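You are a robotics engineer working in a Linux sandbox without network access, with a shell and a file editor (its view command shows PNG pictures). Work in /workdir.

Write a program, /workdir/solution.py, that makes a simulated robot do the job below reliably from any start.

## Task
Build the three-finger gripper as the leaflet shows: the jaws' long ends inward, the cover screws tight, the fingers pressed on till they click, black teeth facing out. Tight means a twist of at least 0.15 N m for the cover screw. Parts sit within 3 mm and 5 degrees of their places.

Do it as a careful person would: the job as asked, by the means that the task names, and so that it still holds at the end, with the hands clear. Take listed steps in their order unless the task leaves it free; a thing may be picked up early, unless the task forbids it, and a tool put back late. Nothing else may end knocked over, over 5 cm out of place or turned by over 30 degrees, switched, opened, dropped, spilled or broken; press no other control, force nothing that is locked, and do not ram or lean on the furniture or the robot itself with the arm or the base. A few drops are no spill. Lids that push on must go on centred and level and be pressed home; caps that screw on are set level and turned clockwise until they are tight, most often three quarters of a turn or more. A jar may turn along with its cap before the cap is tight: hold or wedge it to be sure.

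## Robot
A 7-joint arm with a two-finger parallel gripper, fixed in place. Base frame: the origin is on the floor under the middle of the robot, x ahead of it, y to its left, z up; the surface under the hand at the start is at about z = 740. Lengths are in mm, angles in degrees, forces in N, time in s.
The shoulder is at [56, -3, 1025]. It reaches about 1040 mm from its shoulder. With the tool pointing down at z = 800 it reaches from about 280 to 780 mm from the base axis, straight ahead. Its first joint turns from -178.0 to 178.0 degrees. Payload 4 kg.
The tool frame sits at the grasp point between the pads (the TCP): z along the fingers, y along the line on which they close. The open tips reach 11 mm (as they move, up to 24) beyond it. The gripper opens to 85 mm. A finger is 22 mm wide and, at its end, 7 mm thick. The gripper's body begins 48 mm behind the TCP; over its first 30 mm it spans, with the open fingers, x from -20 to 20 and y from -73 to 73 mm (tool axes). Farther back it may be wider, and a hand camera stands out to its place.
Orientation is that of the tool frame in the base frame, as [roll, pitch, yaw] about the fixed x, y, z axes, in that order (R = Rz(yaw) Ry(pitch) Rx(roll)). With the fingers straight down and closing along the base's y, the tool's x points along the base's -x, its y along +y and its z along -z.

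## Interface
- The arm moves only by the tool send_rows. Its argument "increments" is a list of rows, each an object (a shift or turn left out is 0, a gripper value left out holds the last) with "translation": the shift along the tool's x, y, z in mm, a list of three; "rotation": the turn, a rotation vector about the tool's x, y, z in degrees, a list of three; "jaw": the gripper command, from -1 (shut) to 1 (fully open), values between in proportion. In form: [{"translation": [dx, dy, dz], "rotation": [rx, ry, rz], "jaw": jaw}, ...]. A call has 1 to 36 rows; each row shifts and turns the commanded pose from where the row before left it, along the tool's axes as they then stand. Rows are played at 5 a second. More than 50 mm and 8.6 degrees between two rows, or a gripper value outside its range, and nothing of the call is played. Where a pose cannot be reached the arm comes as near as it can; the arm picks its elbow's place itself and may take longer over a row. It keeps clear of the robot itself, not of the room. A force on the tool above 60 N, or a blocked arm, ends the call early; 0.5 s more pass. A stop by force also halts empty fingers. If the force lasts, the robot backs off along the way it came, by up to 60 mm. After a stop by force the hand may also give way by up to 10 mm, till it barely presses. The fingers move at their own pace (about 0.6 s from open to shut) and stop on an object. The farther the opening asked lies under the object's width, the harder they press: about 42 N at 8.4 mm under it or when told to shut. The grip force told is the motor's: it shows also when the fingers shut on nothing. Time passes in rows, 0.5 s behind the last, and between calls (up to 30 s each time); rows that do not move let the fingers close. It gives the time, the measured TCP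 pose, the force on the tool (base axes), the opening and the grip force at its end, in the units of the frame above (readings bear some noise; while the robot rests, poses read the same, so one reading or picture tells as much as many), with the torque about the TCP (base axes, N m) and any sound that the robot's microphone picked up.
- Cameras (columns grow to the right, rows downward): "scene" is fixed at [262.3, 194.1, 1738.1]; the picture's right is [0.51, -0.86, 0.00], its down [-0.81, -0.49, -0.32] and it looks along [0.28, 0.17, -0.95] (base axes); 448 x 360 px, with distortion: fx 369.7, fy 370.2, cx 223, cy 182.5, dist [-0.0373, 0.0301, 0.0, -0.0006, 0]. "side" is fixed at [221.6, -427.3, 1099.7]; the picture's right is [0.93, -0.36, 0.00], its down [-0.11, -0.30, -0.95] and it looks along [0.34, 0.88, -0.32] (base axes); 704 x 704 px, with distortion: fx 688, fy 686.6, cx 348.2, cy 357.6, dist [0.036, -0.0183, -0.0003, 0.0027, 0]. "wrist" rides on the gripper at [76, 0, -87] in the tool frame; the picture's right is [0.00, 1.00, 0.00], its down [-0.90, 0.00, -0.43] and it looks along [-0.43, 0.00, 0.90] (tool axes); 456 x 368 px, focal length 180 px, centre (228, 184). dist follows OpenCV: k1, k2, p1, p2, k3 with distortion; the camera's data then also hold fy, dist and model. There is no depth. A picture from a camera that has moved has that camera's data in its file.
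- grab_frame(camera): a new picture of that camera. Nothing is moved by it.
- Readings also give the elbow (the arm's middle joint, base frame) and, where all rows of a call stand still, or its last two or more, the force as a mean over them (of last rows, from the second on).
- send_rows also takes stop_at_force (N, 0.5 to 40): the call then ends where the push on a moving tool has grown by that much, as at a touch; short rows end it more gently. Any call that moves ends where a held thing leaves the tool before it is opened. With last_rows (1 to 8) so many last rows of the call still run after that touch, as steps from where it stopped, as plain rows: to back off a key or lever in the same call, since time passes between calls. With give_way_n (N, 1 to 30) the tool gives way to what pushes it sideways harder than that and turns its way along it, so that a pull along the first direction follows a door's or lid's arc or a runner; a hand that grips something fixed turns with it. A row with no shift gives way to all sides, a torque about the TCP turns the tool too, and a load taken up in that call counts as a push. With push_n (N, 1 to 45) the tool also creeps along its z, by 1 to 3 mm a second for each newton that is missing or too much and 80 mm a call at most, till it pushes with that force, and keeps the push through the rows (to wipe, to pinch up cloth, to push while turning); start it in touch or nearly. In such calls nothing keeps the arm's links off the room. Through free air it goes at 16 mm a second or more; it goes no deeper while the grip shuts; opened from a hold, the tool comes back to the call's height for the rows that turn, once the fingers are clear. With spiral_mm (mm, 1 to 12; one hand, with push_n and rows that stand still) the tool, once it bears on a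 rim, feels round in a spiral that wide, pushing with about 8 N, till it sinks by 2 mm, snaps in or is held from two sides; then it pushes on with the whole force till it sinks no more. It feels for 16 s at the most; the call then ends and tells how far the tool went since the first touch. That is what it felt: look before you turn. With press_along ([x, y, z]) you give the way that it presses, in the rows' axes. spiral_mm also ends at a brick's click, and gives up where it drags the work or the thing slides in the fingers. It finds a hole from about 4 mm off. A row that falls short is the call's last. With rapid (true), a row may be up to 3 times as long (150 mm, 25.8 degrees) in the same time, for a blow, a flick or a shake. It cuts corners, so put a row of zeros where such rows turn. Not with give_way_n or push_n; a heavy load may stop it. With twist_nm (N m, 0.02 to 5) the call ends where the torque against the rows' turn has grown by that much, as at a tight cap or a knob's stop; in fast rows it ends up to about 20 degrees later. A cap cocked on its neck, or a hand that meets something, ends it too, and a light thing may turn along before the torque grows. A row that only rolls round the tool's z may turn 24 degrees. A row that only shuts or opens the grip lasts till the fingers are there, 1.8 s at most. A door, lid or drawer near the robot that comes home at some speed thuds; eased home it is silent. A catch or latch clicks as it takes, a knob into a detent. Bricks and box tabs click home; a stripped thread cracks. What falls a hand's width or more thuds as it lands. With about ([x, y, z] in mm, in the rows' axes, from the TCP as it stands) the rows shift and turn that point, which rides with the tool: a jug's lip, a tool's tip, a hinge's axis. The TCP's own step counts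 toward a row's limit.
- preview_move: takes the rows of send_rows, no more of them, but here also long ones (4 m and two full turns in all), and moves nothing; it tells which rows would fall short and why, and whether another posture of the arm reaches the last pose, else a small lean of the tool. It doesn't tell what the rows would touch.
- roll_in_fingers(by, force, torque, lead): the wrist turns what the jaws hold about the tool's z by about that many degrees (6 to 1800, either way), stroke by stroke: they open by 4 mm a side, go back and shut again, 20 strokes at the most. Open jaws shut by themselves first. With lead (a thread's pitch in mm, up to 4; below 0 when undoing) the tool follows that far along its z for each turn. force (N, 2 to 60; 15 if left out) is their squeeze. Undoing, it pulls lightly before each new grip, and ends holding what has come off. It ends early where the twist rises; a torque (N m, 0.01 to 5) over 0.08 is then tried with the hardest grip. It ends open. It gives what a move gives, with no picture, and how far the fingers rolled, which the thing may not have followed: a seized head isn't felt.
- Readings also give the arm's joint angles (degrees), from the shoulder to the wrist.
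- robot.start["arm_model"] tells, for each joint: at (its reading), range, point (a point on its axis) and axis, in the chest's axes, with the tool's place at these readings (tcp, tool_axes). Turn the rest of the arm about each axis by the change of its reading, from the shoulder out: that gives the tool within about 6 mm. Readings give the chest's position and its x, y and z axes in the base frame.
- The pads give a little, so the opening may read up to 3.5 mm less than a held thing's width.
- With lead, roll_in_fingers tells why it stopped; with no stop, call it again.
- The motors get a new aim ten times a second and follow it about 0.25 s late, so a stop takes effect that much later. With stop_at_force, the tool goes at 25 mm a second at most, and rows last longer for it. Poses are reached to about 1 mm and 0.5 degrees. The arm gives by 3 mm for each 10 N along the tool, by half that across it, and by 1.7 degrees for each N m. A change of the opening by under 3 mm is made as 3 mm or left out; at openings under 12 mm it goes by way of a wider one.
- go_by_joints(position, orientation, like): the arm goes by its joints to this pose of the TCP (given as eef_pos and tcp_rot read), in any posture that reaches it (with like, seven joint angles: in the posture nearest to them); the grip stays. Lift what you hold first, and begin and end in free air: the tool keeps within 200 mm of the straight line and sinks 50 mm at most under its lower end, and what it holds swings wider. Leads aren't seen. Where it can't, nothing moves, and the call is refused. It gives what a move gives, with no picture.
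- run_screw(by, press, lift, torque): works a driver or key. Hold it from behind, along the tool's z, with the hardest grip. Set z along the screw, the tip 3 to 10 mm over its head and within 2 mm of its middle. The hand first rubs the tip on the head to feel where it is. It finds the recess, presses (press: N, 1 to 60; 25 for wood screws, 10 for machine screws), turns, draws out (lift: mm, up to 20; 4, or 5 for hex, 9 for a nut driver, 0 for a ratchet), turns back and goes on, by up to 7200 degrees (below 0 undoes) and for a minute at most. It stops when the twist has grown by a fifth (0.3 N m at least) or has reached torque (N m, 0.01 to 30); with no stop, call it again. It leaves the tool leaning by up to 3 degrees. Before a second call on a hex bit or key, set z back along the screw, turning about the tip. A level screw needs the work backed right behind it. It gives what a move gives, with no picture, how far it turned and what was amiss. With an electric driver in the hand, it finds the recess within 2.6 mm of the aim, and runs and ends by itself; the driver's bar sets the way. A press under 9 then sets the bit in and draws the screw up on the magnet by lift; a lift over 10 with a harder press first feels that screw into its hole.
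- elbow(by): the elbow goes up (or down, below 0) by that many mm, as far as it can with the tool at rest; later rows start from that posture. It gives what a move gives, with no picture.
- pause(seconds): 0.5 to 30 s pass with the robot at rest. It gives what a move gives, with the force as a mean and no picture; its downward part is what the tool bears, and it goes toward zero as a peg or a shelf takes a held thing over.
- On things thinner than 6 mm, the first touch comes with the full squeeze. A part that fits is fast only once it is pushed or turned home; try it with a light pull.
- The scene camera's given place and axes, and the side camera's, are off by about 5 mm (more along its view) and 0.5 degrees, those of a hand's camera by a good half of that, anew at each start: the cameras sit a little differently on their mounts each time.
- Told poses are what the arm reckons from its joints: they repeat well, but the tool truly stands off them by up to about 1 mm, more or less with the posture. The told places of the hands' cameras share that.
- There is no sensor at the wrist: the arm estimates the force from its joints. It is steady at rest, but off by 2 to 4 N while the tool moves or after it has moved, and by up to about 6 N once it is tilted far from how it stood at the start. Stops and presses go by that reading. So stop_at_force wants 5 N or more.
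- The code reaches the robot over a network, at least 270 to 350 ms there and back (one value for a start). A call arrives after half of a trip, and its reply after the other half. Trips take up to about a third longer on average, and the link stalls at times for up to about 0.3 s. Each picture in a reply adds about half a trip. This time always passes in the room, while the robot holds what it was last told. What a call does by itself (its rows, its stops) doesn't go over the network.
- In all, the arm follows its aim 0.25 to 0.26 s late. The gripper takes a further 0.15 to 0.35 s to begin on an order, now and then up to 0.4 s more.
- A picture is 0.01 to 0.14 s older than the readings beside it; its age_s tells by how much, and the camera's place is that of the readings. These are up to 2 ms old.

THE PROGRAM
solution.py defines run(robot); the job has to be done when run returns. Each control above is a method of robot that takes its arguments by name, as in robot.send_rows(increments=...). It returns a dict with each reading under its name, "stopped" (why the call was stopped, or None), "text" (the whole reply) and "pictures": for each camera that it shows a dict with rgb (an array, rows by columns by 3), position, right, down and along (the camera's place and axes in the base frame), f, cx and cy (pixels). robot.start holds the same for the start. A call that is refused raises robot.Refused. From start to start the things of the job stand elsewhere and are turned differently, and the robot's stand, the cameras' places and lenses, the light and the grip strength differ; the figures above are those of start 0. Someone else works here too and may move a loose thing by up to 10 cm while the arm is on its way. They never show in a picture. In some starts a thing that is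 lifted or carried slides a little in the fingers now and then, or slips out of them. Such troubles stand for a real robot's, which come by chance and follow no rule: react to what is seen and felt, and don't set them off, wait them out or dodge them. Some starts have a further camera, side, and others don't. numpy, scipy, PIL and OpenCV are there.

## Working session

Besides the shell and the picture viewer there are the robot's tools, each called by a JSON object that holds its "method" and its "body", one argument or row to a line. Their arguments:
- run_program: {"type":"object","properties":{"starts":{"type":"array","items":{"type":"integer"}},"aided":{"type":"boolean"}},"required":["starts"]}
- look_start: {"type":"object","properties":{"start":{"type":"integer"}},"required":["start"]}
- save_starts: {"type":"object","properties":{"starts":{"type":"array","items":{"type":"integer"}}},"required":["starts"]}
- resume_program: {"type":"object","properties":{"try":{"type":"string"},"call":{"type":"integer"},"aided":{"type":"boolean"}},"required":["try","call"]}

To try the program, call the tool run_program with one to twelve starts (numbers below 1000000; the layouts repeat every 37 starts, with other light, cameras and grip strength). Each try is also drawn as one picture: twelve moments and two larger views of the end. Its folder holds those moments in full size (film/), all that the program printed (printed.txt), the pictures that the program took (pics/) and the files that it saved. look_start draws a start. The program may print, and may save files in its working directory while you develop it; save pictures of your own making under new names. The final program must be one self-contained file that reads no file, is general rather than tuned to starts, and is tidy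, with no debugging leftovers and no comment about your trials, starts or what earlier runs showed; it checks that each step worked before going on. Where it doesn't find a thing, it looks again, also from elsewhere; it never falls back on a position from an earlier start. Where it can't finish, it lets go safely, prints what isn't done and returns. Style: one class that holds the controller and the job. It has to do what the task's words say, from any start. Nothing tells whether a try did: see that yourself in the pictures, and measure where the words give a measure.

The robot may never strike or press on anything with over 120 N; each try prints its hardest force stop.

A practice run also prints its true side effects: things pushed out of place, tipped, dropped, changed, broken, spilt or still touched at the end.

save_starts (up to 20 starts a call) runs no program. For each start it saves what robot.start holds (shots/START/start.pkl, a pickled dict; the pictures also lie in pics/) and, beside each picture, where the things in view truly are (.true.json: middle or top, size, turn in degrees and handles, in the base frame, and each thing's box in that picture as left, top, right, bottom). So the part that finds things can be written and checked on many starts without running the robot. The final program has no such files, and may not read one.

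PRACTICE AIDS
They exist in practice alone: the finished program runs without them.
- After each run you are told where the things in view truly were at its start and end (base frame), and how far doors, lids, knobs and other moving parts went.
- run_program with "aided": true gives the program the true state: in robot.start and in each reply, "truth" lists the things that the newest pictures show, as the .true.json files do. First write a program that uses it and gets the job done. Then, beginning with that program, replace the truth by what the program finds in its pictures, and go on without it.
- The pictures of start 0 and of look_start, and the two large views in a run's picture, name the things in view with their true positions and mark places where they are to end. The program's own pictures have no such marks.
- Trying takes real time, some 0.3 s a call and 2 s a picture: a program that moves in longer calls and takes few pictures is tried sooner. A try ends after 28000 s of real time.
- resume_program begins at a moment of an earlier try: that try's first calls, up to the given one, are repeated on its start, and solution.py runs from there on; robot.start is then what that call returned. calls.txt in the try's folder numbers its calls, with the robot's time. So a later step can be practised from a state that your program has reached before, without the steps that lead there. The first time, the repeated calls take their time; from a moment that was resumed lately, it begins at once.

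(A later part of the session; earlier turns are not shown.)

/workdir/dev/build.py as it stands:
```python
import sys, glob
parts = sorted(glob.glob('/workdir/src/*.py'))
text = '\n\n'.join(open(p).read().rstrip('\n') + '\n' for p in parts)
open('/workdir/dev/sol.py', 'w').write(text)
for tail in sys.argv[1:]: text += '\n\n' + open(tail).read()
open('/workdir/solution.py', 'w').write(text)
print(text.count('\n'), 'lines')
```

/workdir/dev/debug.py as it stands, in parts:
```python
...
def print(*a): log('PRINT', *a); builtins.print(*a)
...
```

{"method": "run_program", "body": {
  "starts": [100,101,102,103,104,105,106,107,108,109,110,111]
}}

```text
start 100: the program ran to its end; ended at 1636 s after 779 calls; force stops 0; side effects: none; picture: runs/031_start100/film.png
truly, at the start (base frame, mm): gripper piston middle [435.0, 190.0, 772.0], turned 133.0 degrees; bronze gland ring middle [367.0, 376.0, 744.0], turned 96.0 degrees; wedge cone middle [633.0, 471.0, 747.0], turned -145.0 degrees; gripper cover middle [712.0, 290.0, 750.0], turned 15.0 degrees; base jaw middle [377.0, 96.0, 757.0], turned -146.0 degrees; base jaw middle [448.0, 341.0, 757.0], turned -68.0 degrees; base jaw middle [733.0, 118.0, 757.0], turned -12.0 degrees; gripper finger middle [410.0, 10.0, 750.0], turned -177.0 degrees; cover screw middle [700.0, 42.0, 773.0], turned -90.0 degrees; gripper finger middle [654.0, -37.0, 750.0], turned 58.0 degrees; cover screw middle [700.0, 6.0, 773.0], turned -90.0 degrees; gripper finger middle [474.0, 95.0, 750.0], turned -68.0 degrees; cover screw middle [700.0, -30.0, 773.0], turned -90.0 degrees; yellow t-handle hex key middle [700.0, -92.0, 800.0], turned -180.0 degrees
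truly, at the end (base frame, mm): gripper piston middle [575.0, 200.0, 804.0], turned 119.0 degrees; bronze gland ring middle [575.0, 200.0, 794.0], turned 68.0 degrees; wedge cone middle [575.0, 201.0, 804.0], turned -156.0 degrees; gripper cover middle [574.0, 200.0, 822.0], turned 30.0 degrees; base jaw middle [557.0, 169.0, 815.0], turned -120.0 degrees; base jaw middle [558.0, 231.0, 815.0], turned 120.0 degrees; base jaw middle [611.0, 201.0, 815.0], turned 0.0 degrees; gripper finger middle [554.0, 164.0, 846.0], turned -121.0 degrees; cover screw middle [597.0, 238.0, 815.0], turned -115.0 degrees; gripper finger middle [617.0, 201.0, 846.0], turned 0.0 degrees; cover screw middle [531.0, 200.0, 815.0], turned -99.0 degrees; gripper finger middle [554.0, 237.0, 846.0], turned 120.0 degrees; cover screw middle [597.0, 162.0, 815.0], turned -144.0 degrees; yellow t-handle hex key middle [700.0, -92.0, 800.0], turned -180.0 degrees; gripper leaflet middle [905.0, 113.0, 873.0], turned -89.0 degrees
The gripper is built.

start 101: the program ran to its end; ended at 1483 s after 732 calls; force stops 0; side effects: none; picture: runs/031_start101/film.png
truly, at the start (base frame, mm): gripper piston middle [725.0, 241.0, 772.0], turned -119.0 degrees; bronze gland ring middle [347.0, 265.0, 744.0], turned -37.0 degrees; wedge cone middle [664.0, 463.0, 747.0], turned 155.0 degrees; gripper cover middle [416.0, 127.0, 750.0], turned -123.0 degrees; base jaw middle [681.0, 160.0, 757.0], turned 54.0 degrees; base jaw middle [626.0, 234.0, 757.0], turned 51.0 degrees; base jaw middle [413.0, -33.0, 757.0], turned -104.0 degrees; gripper finger middle [558.0, -18.0, 750.0], turned -129.0 degrees; cover screw middle [700.0, -58.0, 773.0], turned -90.0 degrees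; gripper finger middle [583.0, -146.0, 750.0], turned 129.0 degrees; cover screw middle [700.0, -94.0, 773.0], turned -90.0 degrees; gripper finger middle [730.0, 90.0, 750.0], turned -87.0 degrees; cover screw middle [700.0, -130.0, 773.0], turned -90.0 degrees; yellow t-handle hex key middle [700.0, -192.0, 800.0], turned -180.0 degrees
truly, at the end (base frame, mm): gripper piston middle [575.0, 100.0, 804.0], turned -135.0 degrees; bronze gland ring middle [575.0, 100.0, 794.0], turned -52.0 degrees; wedge cone middle [575.0, 100.0, 804.0], turned 159.0 degrees; gripper cover middle [576.0, 101.0, 822.0], turned 150.0 degrees; base jaw middle [611.0, 101.0, 815.0], turned 0.0 degrees; base jaw middle [557.0, 69.0, 815.0], turned -120.0 degrees; gripper finger middle [554.0, 136.0, 846.0], turned 120.0 degrees; cover screw middle [597.0, 138.0, 815.0], turned -86.0 degrees; gripper finger middle [554.0, 63.0, 846.0], turned -120.0 degrees; cover screw middle [531.0, 100.0, 815.0], turned -99.0 degrees; gripper finger middle [617.0, 101.0, 846.0], turned 0.0 degrees; cover screw middle [597.0, 62.0, 815.0], turned -69.0 degrees; gripper leaflet middle [894.0, 219.0, 873.0], turned -93.0 degrees; yellow t-handle hex key middle [700.0, -192.0, 800.0], turned -180.0 degrees
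The gripper is built.

start 102: the program ran to its end; ended at 1514 s after 737 calls; force stops 0; side effects: none; picture: runs/031_start102/film.png
truly, at the start (base frame, mm): gripper piston middle [356.0, 429.0, 772.0], turned 35.0 degrees; bronze gland ring middle [448.0, 318.0, 744.0], turned 90.0 degrees; wedge cone middle [506.0, 435.0, 747.0], turned 48.0 degrees; gripper cover middle [673.0, 411.0, 750.0], turned -55.0 degrees; base jaw middle [632.0, 15.0, 757.0], turned 164.0 degrees; base jaw middle [556.0, -202.0, 757.0], turned -83.0 degrees; base jaw middle [688.0, 135.0, 757.0], turned 102.0 degrees; gripper finger middle [689.0, 243.0, 750.0], turned 14.0 degrees; cover screw middle [700.0, 42.0, 773.0], turned -90.0 degrees; gripper finger middle [737.0, 144.0, 750.0], turned -173.0 degrees; cover screw middle [700.0, 6.0, 773.0], turned -90.0 degrees; gripper finger middle [372.0, -59.0, 750.0], turned -112.0 degrees; cover screw middle [700.0, -30.0, 773.0], turned -90.0 degrees
truly, at the end (base frame, mm): gripper piston middle [575.0, 200.0, 804.0], turned 5.0 degrees; bronze gland ring middle [575.0, 200.0, 794.0], turned 71.0 degrees; wedge cone middle [575.0, 200.0, 804.0], turned 19.0 degrees; gripper cover middle [575.0, 200.0, 822.0], turned -90.0 degrees; base jaw middle [558.0, 170.0, 815.0], turned -120.0 degrees; base jaw middle [557.0, 231.0, 815.0], turned 120.0 degrees; base jaw middle [611.0, 200.0, 815.0], turned 0.0 degrees; gripper finger middle [617.0, 201.0, 846.0], turned 0.0 degrees; cover screw middle [597.0, 238.0, 815.0], turned -65.0 degrees; gripper finger middle [555.0, 164.0, 846.0], turned -120.0 degrees; cover screw middle [531.0, 200.0, 815.0], turned -92.0 degrees; gripper finger middle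 [554.0, 237.0, 846.0], turned 120.0 degrees; cover screw middle [597.0, 162.0, 815.0], turned -138.0 degrees; gripper leaflet middle [877.0, 88.0, 873.0], turned -90.0 degrees; yellow t-handle hex key middle [700.0, -92.0, 800.0], turned -180.0 degrees
The gripper is built.

start 103: the program ran to its end; ended at 1621 s after 792 calls; force stops 0; side effects: none; picture: runs/031_start103/film.png
truly, at the start (base frame, mm): gripper piston middle [388.0, 326.0, 772.0], turned -169.0 degrees; bronze gland ring middle [515.0, 121.0, 744.0], turned 173.0 degrees; wedge cone middle [434.0, 22.0, 747.0], turned -168.0 degrees; gripper cover middle [673.0, 237.0, 750.0], turned -62.0 degrees; base jaw middle [643.0, -128.0, 757.0], turned 170.0 degrees; base jaw middle [541.0, -130.0, 757.0], turned -20.0 degrees; base jaw middle [576.0, -188.0, 757.0], turned 71.0 degrees; gripper finger middle [617.0, -307.0, 750.0], turned -151.0 degrees; cover screw middle [700.0, -158.0, 773.0], turned -90.0 degrees; gripper finger middle [453.0, -388.0, 750.0], turned 143.0 degrees; cover screw middle [700.0, -194.0, 773.0], turned -90.0 degrees; gripper finger middle [450.0, -47.0, 750.0], turned -173.0 degrees; cover screw middle [700.0, -230.0, 773.0], turned -90.0 degrees
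truly, at the end (base frame, mm): gripper piston middle [575.0, 0.0, 804.0], turned 139.0 degrees; bronze gland ring middle [575.0, 0.0, 794.0], turned 128.0 degrees; wedge cone middle [575.0, 0.0, 804.0], turned -172.0 degrees; gripper cover middle [576.0, 0.0, 822.0], turned -90.0 degrees; base jaw middle [557.0, 30.0, 815.0], turned 120.0 degrees; base jaw middle [611.0, 0.0, 815.0], turned 0.0 degrees; base jaw middle [557.0, -31.0, 815.0], turned -120.0 degrees; gripper finger middle [554.0, 36.0, 846.0], turned 120.0 degrees; cover screw middle [531.0, 0.0, 815.0], turned -106.0 degrees; gripper finger middle [617.0, 0.0, 846.0], turned 0.0 degrees; cover screw middle [597.0, 38.0, 815.0], turned -104.0 degrees; gripper finger middle [554.0, -36.0, 846.0], turned -120.0 degrees; cover screw middle [597.0, -38.0, 815.0], turned -61.0 degrees; yellow t-handle hex key middle [700.0, -292.0, 800.0], turned 180.0 degrees; gripper leaflet middle [886.0, 53.0, 873.0], turned -95.0 degrees
Setback: the part slipped out of the fingers.
Setback: the part slipped out of the fingers.
The gripper is built.

start 104: the program ran to its end; ended at 1482 s after 738 calls; force stops 0; side effects: none; picture: runs/031_start104/film.png
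truly, at the start (base frame, mm): gripper piston middle [714.0, 156.0, 772.0], turned -67.0 degrees; bronze gland ring middle [473.0, 545.0, 744.0], turned 33.0 degrees; wedge cone middle [592.0, 333.0, 747.0], turned -9.0 degrees; gripper cover middle [390.0, 296.0, 750.0], turned 55.0 degrees; base jaw middle [426.0, 168.0, 757.0], turned -177.0 degrees; base jaw middle [505.0, 88.0, 757.0], turned -168.0 degrees; base jaw middle [580.0, -113.0, 757.0], turned 94.0 degrees; gripper finger middle [614.0, -12.0, 750.0], turned -105.0 degrees; cover screw middle [700.0, 42.0, 773.0], turned -90.0 degrees; gripper finger middle [703.0, 249.0, 750.0], turned 48.0 degrees; cover screw middle [700.0, 6.0, 773.0], turned -90.0 degrees; gripper finger middle [357.0, 15.0, 750.0], turned 69.0 degrees; cover screw middle [700.0, -30.0, 773.0], turned -90.0 degrees; yellow t-handle hex key middle [700.0, -92.0, 800.0], turned -180.0 degrees
truly, at the end (base frame, mm): gripper piston middle [575.0, 200.0, 804.0], turned -67.0 degrees; bronze gland ring middle [575.0, 200.0, 794.0], turned 7.0 degrees; wedge cone middle [575.0, 200.0, 804.0], turned -23.0 degrees; gripper cover middle [575.0, 201.0, 822.0], turned 30.0 degrees; base jaw middle [557.0, 232.0, 815.0], turned 120.0 degrees; base jaw middle [557.0, 170.0, 815.0], turned -120.0 degrees; base jaw middle [611.0, 201.0, 815.0], turned 0.0 degrees; gripper finger middle [617.0, 201.0, 846.0], turned 0.0 degrees; cover screw middle [597.0, 238.0, 815.0], turned -71.0 degrees; gripper finger middle [554.0, 237.0, 846.0], turned 120.0 degrees; cover screw middle [531.0, 200.0, 815.0], turned -98.0 degrees; gripper finger middle [554.0, 164.0, 846.0], turned -120.0 degrees; cover screw middle [597.0, 162.0, 815.0], turned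 -145.0 degrees; gripper leaflet middle [869.0, 158.0, 873.0], turned -90.0 degrees; yellow t-handle hex key middle [700.0, -92.0, 800.0], turned -180.0 degrees
The gripper is built.

start 105: the program ran to its end; ended at 1729 s after 832 calls; force stops 0; side effects: none; picture: runs/031_start105/film.png
truly, at the start (base frame, mm): gripper piston middle [681.0, 149.0, 772.0], turned 0.0 degrees; bronze gland ring middle [384.0, 301.0, 744.0], turned -59.0 degrees; wedge cone middle [472.0, 161.0, 747.0], turned 170.0 degrees; gripper cover middle [637.0, 415.0, 750.0], turned -174.0 degrees; base jaw middle [734.0, -197.0, 757.0], turned 157.0 degrees; base jaw middle [587.0, -76.0, 757.0], turned -21.0 degrees; base jaw middle [423.0, 106.0, 757.0], turned 8.0 degrees; gripper finger middle [746.0, 59.0, 750.0], turned 80.0 degrees; cover screw middle [700.0, 42.0, 773.0], turned -90.0 degrees; gripper finger middle [685.0, 240.0, 750.0], turned 49.0 degrees; cover screw middle [700.0, 6.0, 773.0], turned -90.0 degrees; gripper finger middle [436.0, -163.0, 750.0], turned 73.0 degrees; cover screw middle [700.0, -30.0, 773.0], turned -90.0 degrees; yellow t-handle hex key middle [700.0, -92.0, 800.0], turned 180.0 degrees
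truly, at the end (base frame, mm): gripper piston middle [575.0, 200.0, 804.0], turned 46.0 degrees; bronze gland ring middle [575.0, 200.0, 794.0], turned -70.0 degrees; wedge cone middle [575.0, 200.0, 804.0], turned -173.0 degrees; gripper cover middle [575.0, 200.0, 822.0], turned 150.0 degrees; base jaw middle [557.0, 169.0, 815.0], turned -120.0 degrees; base jaw middle [558.0, 230.0, 815.0], turned 120.0 degrees; base jaw middle [611.0, 200.0, 815.0], turned 0.0 degrees; gripper finger middle [617.0, 200.0, 846.0], turned 0.0 degrees; cover screw middle [597.0, 238.0, 815.0], turned -76.0 degrees; gripper finger middle [555.0, 236.0, 846.0], turned 120.0 degrees; cover screw middle [531.0, 200.0, 815.0], turned -74.0 degrees; gripper finger middle [554.0, 163.0, 846.0], turned -120.0 degrees; cover screw middle [597.0, 162.0, 815.0], turned -134.0 degrees; gripper leaflet middle [905.0, 185.0, 873.0], turned -92.0 degrees; yellow t-handle hex key middle [700.0, -92.0, 800.0], turned 180.0 degrees
Setback: the part slipped out of the fingers.
The gripper is built.

start 106: the program ran to its end; ended at 1686 s after 836 calls; force stops 0; side effects: none; picture: runs/031_start106/film.png
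truly, at the start (base frame, mm): gripper piston middle [468.0, 223.0, 772.0], turned 165.0 degrees; bronze gland ring middle [529.0, 441.0, 744.0], turned 117.0 degrees; wedge cone middle [329.0, 404.0, 747.0], turned 16.0 degrees; gripper cover middle [664.0, 481.0, 750.0], turned 116.0 degrees; base jaw middle [706.0, 242.0, 757.0], turned -56.0 degrees; base jaw middle [436.0, 140.0, 757.0], turned -172.0 degrees; base jaw middle [652.0, -136.0, 757.0], turned -24.0 degrees; gripper finger middle [514.0, 315.0, 750.0], turned -47.0 degrees; cover screw middle [700.0, 42.0, 773.0], turned -90.0 degrees; gripper finger middle [603.0, -55.0, 750.0], turned -177.0 degrees; cover screw middle [700.0, 6.0, 773.0], turned -90.0 degrees; gripper finger middle [504.0, 32.0, 750.0], turned -32.0 degrees; cover screw middle [700.0, -30.0, 773.0], turned -90.0 degrees; yellow t-handle hex key middle [700.0, -92.0, 800.0], turned -180.0 degrees
truly, at the end (base frame, mm): gripper piston middle [575.0, 200.0, 804.0], turned -179.0 degrees; bronze gland ring middle [575.0, 200.0, 794.0], turned 100.0 degrees; wedge cone middle [575.0, 200.0, 804.0], turned -10.0 degrees; gripper cover middle [575.0, 200.0, 822.0], turned 150.0 degrees; base jaw middle [611.0, 200.0, 815.0], turned 0.0 degrees; base jaw middle [558.0, 169.0, 815.0], turned -120.0 degrees; base jaw middle [558.0, 230.0, 815.0], turned 120.0 degrees; gripper finger middle [554.0, 164.0, 846.0], turned -120.0 degrees; cover screw middle [597.0, 238.0, 815.0], turned -109.0 degrees; gripper finger middle [617.0, 200.0, 846.0], turned 0.0 degrees; cover screw middle [531.0, 200.0, 815.0], turned -92.0 degrees; gripper finger middle [554.0, 236.0, 846.0], turned 120.0 degrees; cover screw middle [597.0, 162.0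, 815.0], turned -139.0 degrees; yellow t-handle hex key middle [700.0, -92.0, 800.0], turned -180.0 degrees; gripper leaflet middle [890.0, 241.0, 873.0], turned -92.0 degrees
Setback: the part slipped out of the fingers.
Setback: the part slipped out of the fingers.
The gripper is built.

start 107: the program ran to its end; ended at 1958 s after 983 calls; force stops 0; side effects: none; picture: runs/031_start107/film.png
truly, at the start (base frame, mm): gripper piston middle [497.0, 235.0, 772.0], turned 12.0 degrees; bronze gland ring middle [591.0, 511.0, 744.0], turned 26.0 degrees; wedge cone middle [512.0, 430.0, 747.0], turned 115.0 degrees; gripper cover middle [687.0, 282.0, 750.0], turned -117.0 degrees; base jaw middle [616.0, 1.0, 757.0], turned -53.0 degrees; base jaw middle [743.0, 153.0, 757.0], turned -75.0 degrees; base jaw middle [556.0, -40.0, 757.0], turned -40.0 degrees; gripper finger middle [551.0, -216.0, 750.0], turned 51.0 degrees; cover screw middle [700.0, -58.0, 773.0], turned -90.0 degrees; gripper finger middle [744.0, 19.0, 750.0], turned 69.0 degrees; cover screw middle [700.0, -94.0, 773.0], turned -90.0 degrees; gripper finger middle [690.0, 145.0, 750.0], turned 168.0 degrees; cover screw middle [700.0, -130.0, 773.0], turned -90.0 degrees
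truly, at the end (base frame, mm): gripper piston middle [575.0, 100.0, 804.0], turned -3.0 degrees; bronze gland ring middle [575.0, 100.0, 794.0], turned -7.0 degrees; wedge cone middle [575.0, 101.0, 804.0], turned 113.0 degrees; gripper cover middle [576.0, 100.0, 822.0], turned -90.0 degrees; base jaw middle [611.0, 101.0, 815.0], turned 0.0 degrees; base jaw middle [558.0, 70.0, 815.0], turned -120.0 degrees; base jaw middle [558.0, 131.0, 815.0], turned 120.0 degrees; gripper finger middle [555.0, 64.0, 846.0], turned -120.0 degrees; cover screw middle [597.0, 138.0, 815.0], turned -77.0 degrees; gripper finger middle [617.0, 100.0, 846.0], turned 0.0 degrees; cover screw middle [531.0, 100.0, 815.0], turned -90.0 degrees; gripper finger middle [555.0, 136.0, 846.0], turned 120.0 degrees; cover screw middle [597.0, 62.0, 815.0], turned -60.0 degrees; gripper leaflet middle [911.0, 155.0, 873.0], turned -90.0 degrees; yellow t-handle hex key middle [700.0, -192.0, 800.0], turned -180.0 degrees
Setback: the part slipped out of the fingers.
Setback: the part slipped out of the fingers.
The gripper is built.

start 108: the program ran to its end; ended at 1560 s after 764 calls; force stops 0; side effects: none; picture: runs/031_start108/film.png
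truly, at the start (base frame, mm): gripper piston middle [507.0, 537.0, 772.0], turned -150.0 degrees; bronze gland ring middle [443.0, 671.0, 744.0], turned 81.0 degrees; wedge cone middle [635.0, 618.0, 747.0], turned -140.0 degrees; gripper cover middle [422.0, 330.0, 750.0], turned 61.0 degrees; base jaw middle [810.0, 145.0, 757.0], turned 57.0 degrees; base jaw middle [319.0, 132.0, 757.0], turned -76.0 degrees; base jaw middle [526.0, -48.0, 757.0], turned 90.0 degrees; gripper finger middle [442.0, 187.0, 750.0], turned 73.0 degrees; cover screw middle [700.0, 142.0, 773.0], turned -90.0 degrees; gripper finger middle [342.0, 203.0, 750.0], turned -104.0 degrees; cover screw middle [700.0, 106.0, 773.0], turned -90.0 degrees; gripper finger middle [514.0, 112.0, 750.0], turned -153.0 degrees; cover screw middle [700.0, 70.0, 773.0], turned -90.0 degrees
truly, at the end (base frame, mm): gripper piston middle [575.0, 300.0, 804.0], turned -166.0 degrees; bronze gland ring middle [574.0, 300.0, 794.0], turned 68.0 degrees; wedge cone middle [575.0, 301.0, 804.0], turned -142.0 degrees; gripper cover middle [575.0, 300.0, 822.0], turned 30.0 degrees; base jaw middle [557.0, 332.0, 815.0], turned 120.0 degrees; base jaw middle [611.0, 300.0, 815.0], turned 0.0 degrees; base jaw middle [557.0, 270.0, 815.0], turned -120.0 degrees; gripper finger middle [617.0, 300.0, 846.0], turned 0.0 degrees; cover screw middle [597.0, 338.0, 815.0], turned -141.0 degrees; gripper finger middle [554.0, 337.0, 846.0], turned 120.0 degrees; cover screw middle [531.0, 300.0, 815.0], turned -77.0 degrees; gripper finger middle [554.0, 265.0, 846.0], turned -120.0 degrees; cover screw middle [597.0, 262.0, 815.0], turned -154.0 degrees; gripper leaflet middle [846.0, 429.0, 873.0],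 turned -77.0 degrees; yellow t-handle hex key middle [700.0, 8.0, 800.0], turned -180.0 degrees
The gripper is built.

start 109: the program ran to its end; ended at 1797 s after 902 calls; force stops 0; side effects: none; picture: runs/031_start109/film.png
truly, at the start (base frame, mm): gripper piston middle [600.0, 360.0, 772.0], turned -78.0 degrees; bronze gland ring middle [615.0, 446.0, 744.0], turned -90.0 degrees; wedge cone middle [404.0, 427.0, 747.0], turned -5.0 degrees; gripper cover middle [609.0, 642.0, 750.0], turned -125.0 degrees; base jaw middle [510.0, 63.0, 757.0], turned -79.0 degrees; base jaw middle [449.0, 158.0, 757.0], turned -117.0 degrees; base jaw middle [399.0, 0.0, 757.0], turned -180.0 degrees; gripper finger middle [688.0, 306.0, 750.0], turned -35.0 degrees; cover screw middle [700.0, 42.0, 773.0], turned -90.0 degrees; gripper finger middle [382.0, 73.0, 750.0], turned 157.0 degrees; cover screw middle [700.0, 6.0, 773.0], turned -90.0 degrees; gripper finger middle [778.0, -22.0, 750.0], turned -109.0 degrees; cover screw middle [700.0, -30.0, 773.0], turned -90.0 degrees; yellow t-handle hex key middle [700.0, -92.0, 800.0], turned -180.0 degrees
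truly, at the end (base frame, mm): gripper piston middle [575.0, 200.0, 804.0], turned -93.0 degrees; bronze gland ring middle [575.0, 201.0, 794.0], turned -173.0 degrees; wedge cone middle [574.0, 200.0, 804.0], turned -97.0 degrees; gripper cover middle [574.0, 200.0, 822.0], turned -91.0 degrees; base jaw middle [611.0, 200.0, 815.0], turned 0.0 degrees; base jaw middle [557.0, 170.0, 815.0], turned -120.0 degrees; base jaw middle [557.0, 231.0, 815.0], turned 120.0 degrees; gripper finger middle [617.0, 200.0, 846.0], turned 0.0 degrees; cover screw middle [597.0, 238.0, 815.0], turned -105.0 degrees; gripper finger middle [554.0, 237.0, 846.0], turned 120.0 degrees; cover screw middle [531.0, 200.0, 815.0], turned -91.0 degrees; gripper finger middle [554.0, 165.0, 846.0], turned -120.0 degrees; cover screw middle [597.0, 162.0, 815.0], turned -137.0 degrees; gripper leaflet middle [898.0, 237.0, 873.0], turned -86.0 degrees; yellow t-handle hex key middle [700.0, -92.0, 800.0], turned -180.0 degrees
Setback: the part slipped out of the fingers.
Setback: the part slipped out of the fingers.
Setback: the part slipped out of the fingers.
Setback: the part slipped out of the fingers.
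The gripper is built.

start 110: the program ran to its end; ended at 1551 s after 781 calls; force stops 0; side effects: none; picture: runs/031_start110/film.png
truly, at the start (base frame, mm): gripper piston middle [461.0, 271.0, 772.0], turned -158.0 degrees; bronze gland ring middle [453.0, 567.0, 744.0], turned 53.0 degrees; wedge cone middle [406.0, 411.0, 747.0], turned -94.0 degrees; gripper cover middle [689.0, 413.0, 750.0], turned -8.0 degrees; base jaw middle [750.0, 78.0, 757.0], turned -39.0 degrees; base jaw middle [739.0, 217.0, 757.0], turned -72.0 degrees; base jaw middle [661.0, -133.0, 757.0], turned 127.0 degrees; gripper finger middle [631.0, 110.0, 750.0], turned -54.0 degrees; cover screw middle [700.0, 92.0, 773.0], turned -90.0 degrees; gripper finger middle [523.0, 90.0, 750.0], turned 109.0 degrees; cover screw middle [700.0, 56.0, 773.0], turned -90.0 degrees; gripper finger middle [500.0, -46.0, 750.0], turned -124.0 degrees; cover screw middle [700.0, 20.0, 773.0], turned -90.0 degrees
truly, at the end (base frame, mm): gripper piston middle [575.0, 250.0, 804.0], turned -158.0 degrees; bronze gland ring middle [575.0, 250.0, 794.0], turned 23.0 degrees; wedge cone middle [575.0, 250.0, 804.0], turned -72.0 degrees; gripper cover middle [576.0, 249.0, 822.0], turned 30.0 degrees; base jaw middle [611.0, 250.0, 815.0], turned 0.0 degrees; base jaw middle [558.0, 281.0, 815.0], turned 120.0 degrees; base jaw middle [557.0, 219.0, 815.0], turned -119.0 degrees; gripper finger middle [554.0, 213.0, 846.0], turned -119.0 degrees; cover screw middle [597.0, 288.0, 815.0], turned -115.0 degrees; gripper finger middle [554.0, 286.0, 846.0], turned 120.0 degrees; cover screw middle [531.0, 250.0, 815.0], turned -83.0 degrees; gripper finger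 middle [617.0, 250.0, 846.0], turned 0.0 degrees; cover screw middle [597.0, 212.0, 815.0], turned -145.0 degrees; gripper leaflet middle [910.0, 233.0, 873.0], turned -91.0 degrees; yellow t-handle hex key middle [700.0, -42.0, 800.0], turned 180.0 degrees
The gripper is built.

start 111: the program ran to its end; ended at 1819 s after 848 calls; force stops 0; side effects: none; picture: runs/031_start111/film.png
truly, at the start (base frame, mm): gripper piston middle [459.0, 317.0, 772.0], turned -107.0 degrees; bronze gland ring middle [455.0, 455.0, 744.0], turned -145.0 degrees; wedge cone middle [480.0, 681.0, 747.0], turned -31.0 degrees; gripper cover middle [616.0, 577.0, 750.0], turned -2.0 degrees; base jaw middle [462.0, 225.0, 757.0], turned -91.0 degrees; base jaw middle [359.0, 38.0, 757.0], turned -33.0 degrees; base jaw middle [624.0, 113.0, 757.0], turned -92.0 degrees; gripper finger middle [684.0, 425.0, 750.0], turned -157.0 degrees; cover screw middle [700.0, 142.0, 773.0], turned -90.0 degrees; gripper finger middle [583.0, 205.0, 750.0], turned -93.0 degrees; cover screw middle [700.0, 106.0, 773.0], turned -90.0 degrees; gripper finger middle [678.0, 268.0, 750.0], turned -143.0 degrees; cover screw middle [700.0, 70.0, 773.0], turned -90.0 degrees; yellow t-handle hex key middle [700.0, 8.0, 800.0], turned -180.0 degrees
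truly, at the end (base frame, mm): gripper piston middle [575.0, 300.0, 804.0], turned -107.0 degrees; bronze gland ring middle [575.0, 300.0, 794.0], turned -157.0 degrees; wedge cone middle [575.0, 301.0, 804.0], turned -61.0 degrees; gripper cover middle [575.0, 300.0, 822.0], turned 29.0 degrees; base jaw middle [558.0, 270.0, 815.0], turned -120.0 degrees; base jaw middle [611.0, 300.0, 815.0], turned 0.0 degrees; base jaw middle [557.0, 332.0, 815.0], turned 120.0 degrees; gripper finger middle [555.0, 265.0, 846.0], turned -120.0 degrees; cover screw middle [597.0, 338.0, 815.0], turned -137.0 degrees; gripper finger middle [554.0, 337.0, 846.0], turned 120.0 degrees; cover screw middle [531.0, 300.0, 815.0], turned -78.0 degrees; gripper finger middle [617.0, 300.0, 846.0], turned 0.0 degrees; cover screw middle [597.0, 262.0, 815.0], turned -137.0 degrees; gripper leaflet middle [901.0, 362.0, 873.0], turned -89.0 degrees; yellow t-handle hex key middle [700.0, 8.0, 800.0], turned -180.0 degrees
Setback: the part slipped out of the fingers.
Setback: the part slipped out of the fingers.
The gripper is built.
```

View /workdir/runs/031_start109/film.png

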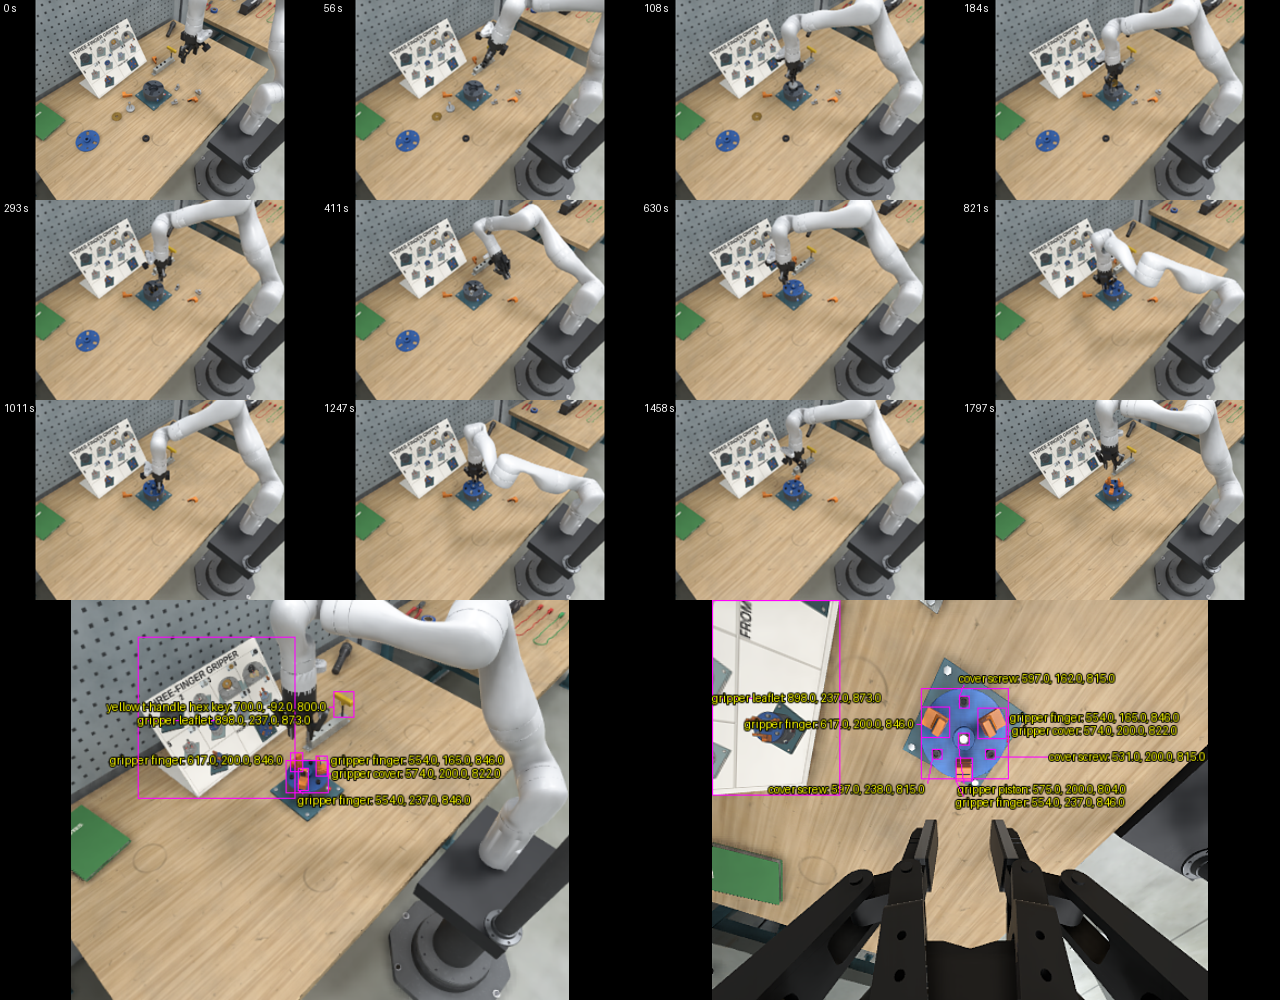

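```bash
cd /workdir; cp solution.py dev/solution_031.py; ls runs/031_start109; cat dev/tq.py; head -c 1500 runs/031_start109/calls.txt; for s in 100 101 102 103 104 105 106 107 108 109 110 111; do echo $s $(grep -c -i 'snap\|click' runs/031_start$s/calls.txt) $(grep -c -i 'thud' runs/031_start$s/calls.txt) $(grep -c -i 'crack' runs/031_start$s/calls.txt); done
```

```text
calls.txt
film
film.png
pics
printed.txt
solution.py
"""tq.py RUN : per screw, true turn between its insertion and the end (mod 360)"""
import sys,glob,pickle,re,numpy as np
for d in sorted(glob.glob(f'/workdir/runs/{int(sys.argv[1]):03d}_start*')):
    F=sorted(glob.glob(d+'/v*.pkl')); first={}; last={}
    for f in F:
        v=pickle.load(open(f,'rb'))
        if not v['truth'] or not v['fixed']: continue
        H=v['fixed'][0][1]
        for t in v['truth']:
            if 'screw' in t['name']:
                p=np.array(t['centre'],float); l=H[:3,:3].T@(p-H[:3,3])
                if abs(np.hypot(*l[:2])-44)<2 and p[2]<823.5:
                    k=int(round(np.degrees(np.arctan2(l[1],l[0]))/60))%6
                    if p[2]>820 : first[k]=t['yaw']
                    last[k]=(t['yaw'],p[2])
    print(d[-12:],[(round((first[k]-last[k][0]+180)%360-180),last[k][1]) for k in first])
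1 8.6 s go_by_joints
2 10.2 s send_rows
3 11.2 s send_rows
4 11.5 s grab_frame
5 16.6 s send_rows
6 17.7 s send_rows
7 18.0 s grab_frame
8 22.1 s send_rows
9 23.1 s send_rows
10 23.4 s grab_frame
11 27.9 s send_rows
12 28.9 s send_rows
13 29.3 s grab_frame
14 32.3 s send_rows
15 34.1 s elbow
16 35.2 s send_rows
17 35.5 s grab_frame
18 43.9 s send_rows
19 45.1 s elbow
20 46.1 s send_rows
21 46.4 s grab_frame
22 50.0 s send_rows
23 51.0 s send_rows
24 51.4 s grab_frame
25 55.0 s send_rows
26 56.0 s send_rows
27 56.4 s grab_frame
28 60.0 s send_rows
29 61.0 s send_rows
30 61.4 s grab_frame
31 65.0 s send_rows
32 66.1 s send_rows
33 66.4 s grab_frame
34 88.9 s send_rows
35 91.0 s send_rows
36 92.0 s send_rows
37 92.3 s grab_frame
38 95.1 s send_rows
39 97.3 s send_rows
40 99.1 s send_rows
41 100.7 s send_rows
42 102.4 s send_rows
43 103.4 s send_rows
44 103.7 s grab_frame
45 107.6 s send_rows
46 108.7 s send_rows
47 109.0 s grab_frame
48 111.0 s send_rows
49 112.7 s send_rows
50 115.1 s send_rows
51 118.0 s send_rows
52 119.8 s send_rows
53 123.1 s send_rows
54 124.7 s send_rows
55 126.8 s send_rows
56 128.2 s send_rows
57 133.3 s send_rows
58 134.9 s send_rows
59 135.9 s send_rows
60 136.2 s grab_frame
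61 139.7 s send_rows
62 142.0 s send_rows
63 143.6 s send_rows
64 145.5 s send_rows
65 147.1 s send_rows
66 148.1 s send_rows
67 148.4 s grab_frame
68 152.3 s send_rows
69 153.7 s send_rows
70 155.4 s send_rows
71 159.2 s send_rows
72 160.2 s send_rows
73 160.6 s grab_frame
74 165100 0 0 0
101 0 0 0
102 0 0 0
103 0 0 0
104 0 0 0
105 0 0 0
106 0 0 0
107 0 0 0
108 0 0 0
109 0 0 0
110 0 0 0
111 0 0 0
```

```bash
cd /workdir; ls runs/031_start100/pics | head -5; ls runs/031_start100/pics | wc -l; python3 - <<'E'
import re
for s in range(100,112):
    L=[l.split() for l in open(f'runs/031_start{s}/calls.txt')]
    g=[(int(l[0]),float(l[1])) for l in L if l[3]=='grab_frame']
    print(s,[(a,t,b-a) for (a,t),(b,_) in zip(g,g[1:]) if b-a>50], len(L))
E
cat > solution.py <<'E'
def run(robot):
    robot.grab_frame(camera='wrist')
E
```

```text
000_scene.json
000_scene.png
000_side.json
000_side.png
000_wrist.json
150
100 [(264, 531.7, 105), (369, 743.2, 105), (474, 948.6, 104)] 779
101 [(266, 545.7, 105), (371, 745.2, 105), (476, 944.1, 104)] 732
102 [(267, 534.1, 105), (372, 745.5, 105), (477, 953.2, 105)] 737
103 [(266, 522.5, 105), (371, 727.7, 97), (468, 916.0, 105)] 792
104 [(263, 520.1, 105), (368, 717.7, 105), (473, 915.5, 104)] 738
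105 [(284, 578.1, 105), (389, 787.6, 105), (494, 1000.1, 104)] 832
106 [(289, 571.6, 105), (394, 775.0, 105), (499, 977.1, 105)] 836
107 [(493, 1004.7, 105), (598, 1205.7, 105), (703, 1400.1, 104)] 983
108 [(291, 587.3, 105), (396, 794.1, 105), (501, 996.7, 104)] 764
109 [(365, 717.7, 105), (470, 915.5, 105), (575, 1107.2, 128)] 902
110 [(313, 620.9, 105), (418, 824.9, 105), (523, 1018.7, 105)] 781
111 [(326, 652.4, 105), (431, 870.1, 105), (536, 1083.9, 104)] 848
```

{"method": "resume_program", "body": {
  "try": "031_start103",
  "call": 266
}}

```text
start 103: the program ran to its end; ended at 523 s after 1 calls; force stops 0; side effects: none; picture: runs/032_start103/film.png
truly, at the start (base frame, mm): gripper piston middle [388.0, 326.0, 772.0], turned -169.0 degrees; bronze gland ring middle [515.0, 121.0, 744.0], turned 173.0 degrees; wedge cone middle [434.0, 22.0, 747.0], turned -168.0 degrees; gripper cover middle [673.0, 237.0, 750.0], turned -62.0 degrees; base jaw middle [643.0, -128.0, 757.0], turned 170.0 degrees; base jaw middle [541.0, -130.0, 757.0], turned -20.0 degrees; base jaw middle [576.0, -188.0, 757.0], turned 71.0 degrees; gripper finger middle [617.0, -307.0, 750.0], turned -151.0 degrees; cover screw middle [700.0, -158.0, 773.0], turned -90.0 degrees; gripper finger middle [453.0, -388.0, 750.0], turned 143.0 degrees; cover screw middle [700.0, -194.0, 773.0], turned -90.0 degrees; gripper finger middle [450.0, -47.0, 750.0], turned -173.0 degrees; cover screw middle [700.0, -230.0, 773.0], turned -90.0 degrees
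truly, at the end (base frame, mm): gripper piston middle [575.0, 0.0, 804.0], turned 139.0 degrees; bronze gland ring middle [575.0, 0.0, 794.0], turned 128.0 degrees; wedge cone middle [575.0, 0.0, 804.0], turned -172.0 degrees; gripper cover middle [576.0, 0.0, 822.0], turned -90.0 degrees; base jaw middle [557.0, 31.0, 815.0], turned 120.0 degrees; base jaw middle [610.0, 0.0, 815.0], turned 0.0 degrees; base jaw middle [557.0, -31.0, 815.0], turned -120.0 degrees; gripper finger middle [617.0, -307.0, 750.0], turned -151.0 degrees; cover screw middle [531.0, 0.0, 822.0], turned -90.0 degrees; gripper finger middle [453.0, -388.0, 750.0], turned 143.0 degrees; cover screw middle [597.0, 38.0, 822.0], turned -90.0 degrees; gripper finger middle [450.0, -47.0, 750.0], turned -173.0 degrees; cover screw middle [597.0, -38.0, 822.0], turned -45.0 degrees; yellow t-handle hex key middle [700.0, -292.0, 800.0], turned 180.0 degrees; gripper leaflet middle [886.0, 53.0, 873.0], turned -95.0 degrees
```

{"method": "resume_program", "body": {
  "try": "031_start102",
  "call": 267
}}

```text
start 102: the program ran to its end; ended at 535 s after 1 calls; force stops 0; side effects: none; picture: runs/033_start102/film.png
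truly, at the start (base frame, mm): gripper piston middle [356.0, 429.0, 772.0], turned 35.0 degrees; bronze gland ring middle [448.0, 318.0, 744.0], turned 90.0 degrees; wedge cone middle [506.0, 435.0, 747.0], turned 48.0 degrees; gripper cover middle [673.0, 411.0, 750.0], turned -55.0 degrees; base jaw middle [632.0, 15.0, 757.0], turned 164.0 degrees; base jaw middle [556.0, -202.0, 757.0], turned -83.0 degrees; base jaw middle [688.0, 135.0, 757.0], turned 102.0 degrees; gripper finger middle [689.0, 243.0, 750.0], turned 14.0 degrees; cover screw middle [700.0, 42.0, 773.0], turned -90.0 degrees; gripper finger middle [737.0, 144.0, 750.0], turned -173.0 degrees; cover screw middle [700.0, 6.0, 773.0], turned -90.0 degrees; gripper finger middle [372.0, -59.0, 750.0], turned -112.0 degrees; cover screw middle [700.0, -30.0, 773.0], turned -90.0 degrees
truly, at the end (base frame, mm): gripper piston middle [575.0, 200.0, 804.0], turned 5.0 degrees; bronze gland ring middle [575.0, 200.0, 794.0], turned 71.0 degrees; wedge cone middle [575.0, 200.0, 804.0], turned 19.0 degrees; gripper cover middle [575.0, 200.0, 822.0], turned -91.0 degrees; base jaw middle [557.0, 169.0, 815.0], turned -120.0 degrees; base jaw middle [557.0, 231.0, 815.0], turned 120.0 degrees; base jaw middle [611.0, 201.0, 815.0], turned 0.0 degrees; gripper finger middle [689.0, 243.0, 750.0], turned 14.0 degrees; cover screw middle [597.0, 238.0, 822.0], turned -49.0 degrees; gripper finger middle [737.0, 144.0, 750.0], turned -173.0 degrees; cover screw middle [531.0, 200.0, 822.0], turned -72.0 degrees; gripper finger middle [372.0, -59.0, 750.0], turned -112.0 degrees; cover screw middle [597.0, 162.0, 822.0], turned -120.0 degrees; gripper leaflet middle [877.0, 88.0, 873.0], turned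 -90.0 degrees; yellow t-handle hex key middle [700.0, -92.0, 800.0], turned -180.0 degrees
```

```bash
cd /workdir; ls dev; cat runs/020_*/solution.py | tail -90; cat runs/020_*/printed.txt | head -80
```

```text
build.py
c1.py
c2.py
c3.py
c4.py
c5.py
c6.py
cal.pkl
col.pkl
collect.py
d1.py
data.py
debug.py
det.pkl
drops.py
e0.py
e1.py
e2.py
e3.py
e4.py
e_cone.py
ed.py
ev.sh
full.py
geo.py
ins.py
kin.py
lib0.py
lint.py
m1.py
m2.py
m3.py
mosaic.py
mosaic2.py
p1.py
p2.py
ph.py
prof.py
q1.py
reach.py
s1.py
s2.pkl
s2.py
s3.py
s4.py
s5.py
s6.py
s7.py
show.py
skip.py
slips.py
sol.py
solution_031.py
stats.py
stress.py
sv.py
t1.py
t2.py
t3.py
t4.py
t5.py
t6.py
t7.py
t8.py
t9.py
tile.py
tq.py
vis0.py
        v = super().look(); s.shots += 1; v.number = s.shots
        pack = lambda L: [(x.kind.name, x.frame) for x in L if hasattr(x, 'kind')]
        pickle.dump(dict(pic=s.robot.pic, tool=s.tool, w=s.opening, mount=s.mount, truth=s.robot.truth, fixed=pack(s.fixed), loose=pack(s.loose), racked=pack(s.racked), seated=pack(s.seated), held=s.held and (s.held.kind.name, s.held.grip), call=s.robot.n), open(f'v{s.shots:03d}.pkl', 'wb'))
        log('  look', s.shots); return v
    def observe(s, view, reach=340):
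        t = time.process_time(); shown = super().observe(view, reach)
        log(f'  observe {view.number} {time.process_time() - t:.1f}s', [f'{x.kind.name[:4]} {x.score:.2f}' for x in shown], 'loose', len(s.loose)); return shown
    def refit(s, thing, view, spread):
        f = super().refit(thing, view, spread); log('  refit', thing.kind.name, f.values, f'sup {f.support:.2f} len {f.length:.0f}'); return f
    def fit_grip(s, view, axes, spread, slide=0):
        r = super().fit_grip(view, axes, spread, slide); s.sups = getattr(s, 'sups', []) + [f'{r.support:.2f}']; return r
    def tell_grip(s, word, old):
        x = make_thing(s.held.kind, s.tool @ s.held.grip); p = s.held.hold.point
        log(f'  grip {word} sup', ' '.join(s.sups), 'shift', apply(s.held.grip, p) - apply(old, p), 'turn', turn_vector(s.held.grip @ inverse(old)), brief(x), s.truly(x.kind, middle_of(x))); s.sups = []
    def check_grip(s):
        old = s.held.grip
        try: return super().check_grip()
        finally:
            if s.held: s.tell_grip('check', old)
    def survey(s):
        super().survey(); log('SURVEY housing', s.housing.frame[:3, 3], heading(s.housing.frame[:3, 0]), 'mount', s.mount[:3, 3], turn_vector(s.mount), 'rack', (inverse(s.housing.frame) @ s.fixed[2].frame)[:3, 3])
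        for x in s.loose: log('   ', brief(x), f'{x.score:.2f} {x.away:.0f}')
        pickle.dump(vars(s.bench), open('bench.dat', 'wb'))
    def pick(s, p):
        log(f'PICK {brief(p.thing)} score {p.thing.score:.2f} final {p.final} price {p.price:.1f} w{p.hold.width}/{p.opening}/{p.release} pick', polar(p.pick), 'place', polar(p.goal @ inverse(p.grip)), s.truly(p.thing.kind, middle_of(p.thing))); super().pick(p); s.tell_grip('pick', p.grip)
    def insert(s, p): log('INSERT', s.held.kind.name, p.goal[:3, 3], 'tool', (p.goal @ inverse(s.held.grip))[:3, 3]); return super().insert(p)
    def set_down(s, *a): log('SET DOWN'); return super().set_down(*a)
    def search(s, k): log('SEARCH', k.name); return super().search(k)
    def recover(s): log('RECOVER'); return super().recover()
    def touch(s, x, *a): h = super().touch(x, *a); log('FEEL', x.kind.name, round(h, 1)); return h
    def tighten(s, x):
        log('TIGHTEN')
        if SKIP: return s.tight.append(x)
        return super().tighten(x)
def run(robot):
    g = Debug(Spy(robot))
    try: g.run()
    except Exception: log(traceback.format_exc()); builtins.print(traceback.format_exc()[-500:])
    log('CPU', time.process_time())


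SKIP=False
def bare(robot):
    g = Debug.__new__(Debug); g.robot = Spy(robot); g.held=None; g.clicks=0; g.squeeze=-5; g.bench=None; g.mount=np.eye(4)
    g.fixed, g.racked, g.loose, g.seated, g.tight = [], [], [], [], []
    g.note(robot.start); return g
def run(robot):
    try: experiment(bare(robot))
    except Exception: log(traceback.format_exc())


def experiment(g):
    rng = np.random.default_rng(0)
    def truth(c):
        T = g.robot.r.grab_frame(camera='side')['truth']
        return min((t for t in T if t['name'].endswith('screw')), key=lambda u: np.linalg.norm(np.subtract(u['centre'][:2], c))), [t for t in T if 'key' in t['name']][0]
    def state(c, tag=''):
        s, k = truth(c); log('STATE', tag, 'screw', s['centre'], s['yaw'], 'key', k['centre'], k['yaw'], k['tilt'], 'tool', g.tool[:3, 3], round(heading(g.tool[:3, 0]), 1), g.reply['ft_force'], g.opening)
    c = (531, 300); s, k = truth(c); L = g.tool[2, 3] - (k['centre'][2] - 56)
    side = s['yaw'] + 60 * round((heading(c) + 130 - s['yaw']) / 60)
    over = tool_pose((*c, 827 + L + 3), side); g.move(over, 5); g.move(over, 5); state(c, 'over')
    g.move(raised(over, -12), 1, stop_at_force=6); state(c, 'down')
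    if g.tool[2, 3] > over[2, 3] - 6: g.send([{}] * 8, push_n=6, spiral_mm=2); state(c, 'spiral')
    g.send([{'rotation': [0, 0, 10], 'translation': [0, 0, 0.035]}] * 25 + [{}]); state(c, 'turned')
    for n in range(3):
        s, k = truth(c); left = (s['yaw'] + 61) % 360
        if left < 20 or left > 300: break
        g.move(raised(g.tool, 10), 2); side = s['yaw'] + 60 * round((heading(c) + 60 - s['yaw']) / 60)
        over = tool_pose((*c, 826 + L + 3), side); g.move(over, 5); g.move(over, 5); g.move(raised(over, -12), 1, stop_at_force=6); state(c, 'down')
        if g.tool[2, 3] > over[2, 3] - 6: g.send([{}] * 8, push_n=6, spiral_mm=2); state(c, 'spiral')
        g.send([{'rotation': [0, 0, (left - 15) / 10]}] * 10 + [{}]); state(c, 'turned')
    for i in range(36):
        T = []
        for j in range(10):
            g.send([{'rotation': [0, 0, 0.25]}, {}]); T.append(g.reply['wrist_torque'][2])
        s, k = truth(c); log('STEP', s['yaw'], 'key', k['yaw'], k['tilt'], 'tool', round(heading(g.tool[:3, 0]), 1), 'T %.2f +- %.2f' % (np.mean(T), np.std(T) / 3), 'w', g.opening, g.reply['gripper_force'])
        if np.mean(T) > 1.0 or g.opening > 20.5: break
    for i in range(6):
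        T = []
        for j in range(10):
            g.send([{'rotation': [0, 0, -0.3]}, {}]); T.append(g.reply['wrist_torque'][2])
        s, k = truth(c); log('BACK', s['yaw'], 'key', k['yaw'], 'tool', round(heading(g.tool[:3, 0]), 1), 'T %.2f +- %.2f' % (np.mean(T), np.std(T) / 3), 'w', g.opening)
    g.move(raised(g.tool, 30), 3); state(c, 'out')
    home = tool_pose((700, 8, 744 + L), 0); g.move(raised(home, 115), 20); g.move(raised(home, 40), 10); g.move(raised(home, 36), 2); g.move(raised(home, 0), 2, stop_at_force=6); state(c, 'home')
    if g.tool[2, 3] > home[2, 3] + 10: g.send([{}] * 8, push_n=6, spiral_mm=4); state(c, 'spiral')
    g.set_opening(32); g.move(raised(home, 90), 15); state(c, 'left')
    tool = tool_pose((597, 262, 843.4), 24); g.move(raised(tool, 90), 20); g.set_opening(21); g.lower(tool); g.set_opening(0)
    for i in range(16):
        g.send([{'translation': [0, 0, -1]}, {}]); log('PULL', g.tool[2, 3], g.reply['ft_force'], g.opening, g.reply['gripper_force'])
    g.set_opening(21); g.move(raised(g.tool, 60), 10)
```

{"method": "resume_program", "body": {
  "try": "031_start104",
  "call": 263
}}

```text
start 104: the program ran to its end; ended at 521 s after 1 calls; force stops 0; side effects: none; picture: runs/034_start104/film.png
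truly, at the start (base frame, mm): gripper piston middle [714.0, 156.0, 772.0], turned -67.0 degrees; bronze gland ring middle [473.0, 545.0, 744.0], turned 33.0 degrees; wedge cone middle [592.0, 333.0, 747.0], turned -9.0 degrees; gripper cover middle [390.0, 296.0, 750.0], turned 55.0 degrees; base jaw middle [426.0, 168.0, 757.0], turned -177.0 degrees; base jaw middle [505.0, 88.0, 757.0], turned -168.0 degrees; base jaw middle [580.0, -113.0, 757.0], turned 94.0 degrees; gripper finger middle [614.0, -12.0, 750.0], turned -105.0 degrees; cover screw middle [700.0, 42.0, 773.0], turned -90.0 degrees; gripper finger middle [703.0, 249.0, 750.0], turned 48.0 degrees; cover screw middle [700.0, 6.0, 773.0], turned -90.0 degrees; gripper finger middle [357.0, 15.0, 750.0], turned 69.0 degrees; cover screw middle [700.0, -30.0, 773.0], turned -90.0 degrees; yellow t-handle hex key middle [700.0, -92.0, 800.0], turned -180.0 degrees
truly, at the end (base frame, mm): gripper piston middle [575.0, 200.0, 804.0], turned -67.0 degrees; bronze gland ring middle [575.0, 200.0, 794.0], turned 7.0 degrees; wedge cone middle [575.0, 200.0, 804.0], turned -23.0 degrees; gripper cover middle [575.0, 201.0, 822.0], turned 30.0 degrees; base jaw middle [557.0, 231.0, 815.0], turned 120.0 degrees; base jaw middle [558.0, 170.0, 815.0], turned -120.0 degrees; base jaw middle [610.0, 200.0, 815.0], turned 0.0 degrees; gripper finger middle [614.0, -12.0, 750.0], turned -105.0 degrees; cover screw middle [597.0, 238.0, 822.0], turned -57.0 degrees; gripper finger middle [703.0, 249.0, 750.0], turned 48.0 degrees; cover screw middle [531.0, 200.0, 822.0], turned -70.0 degrees; gripper finger middle [357.0, 15.0, 750.0], turned 69.0 degrees; cover screw middle [597.0, 162.0, 822.0], turned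 -120.0 degrees; gripper leaflet middle [869.0, 158.0, 873.0], turned -90.0 degrees; yellow t-handle hex key middle [700.0, -92.0, 800.0], turned -180.0 degrees
```

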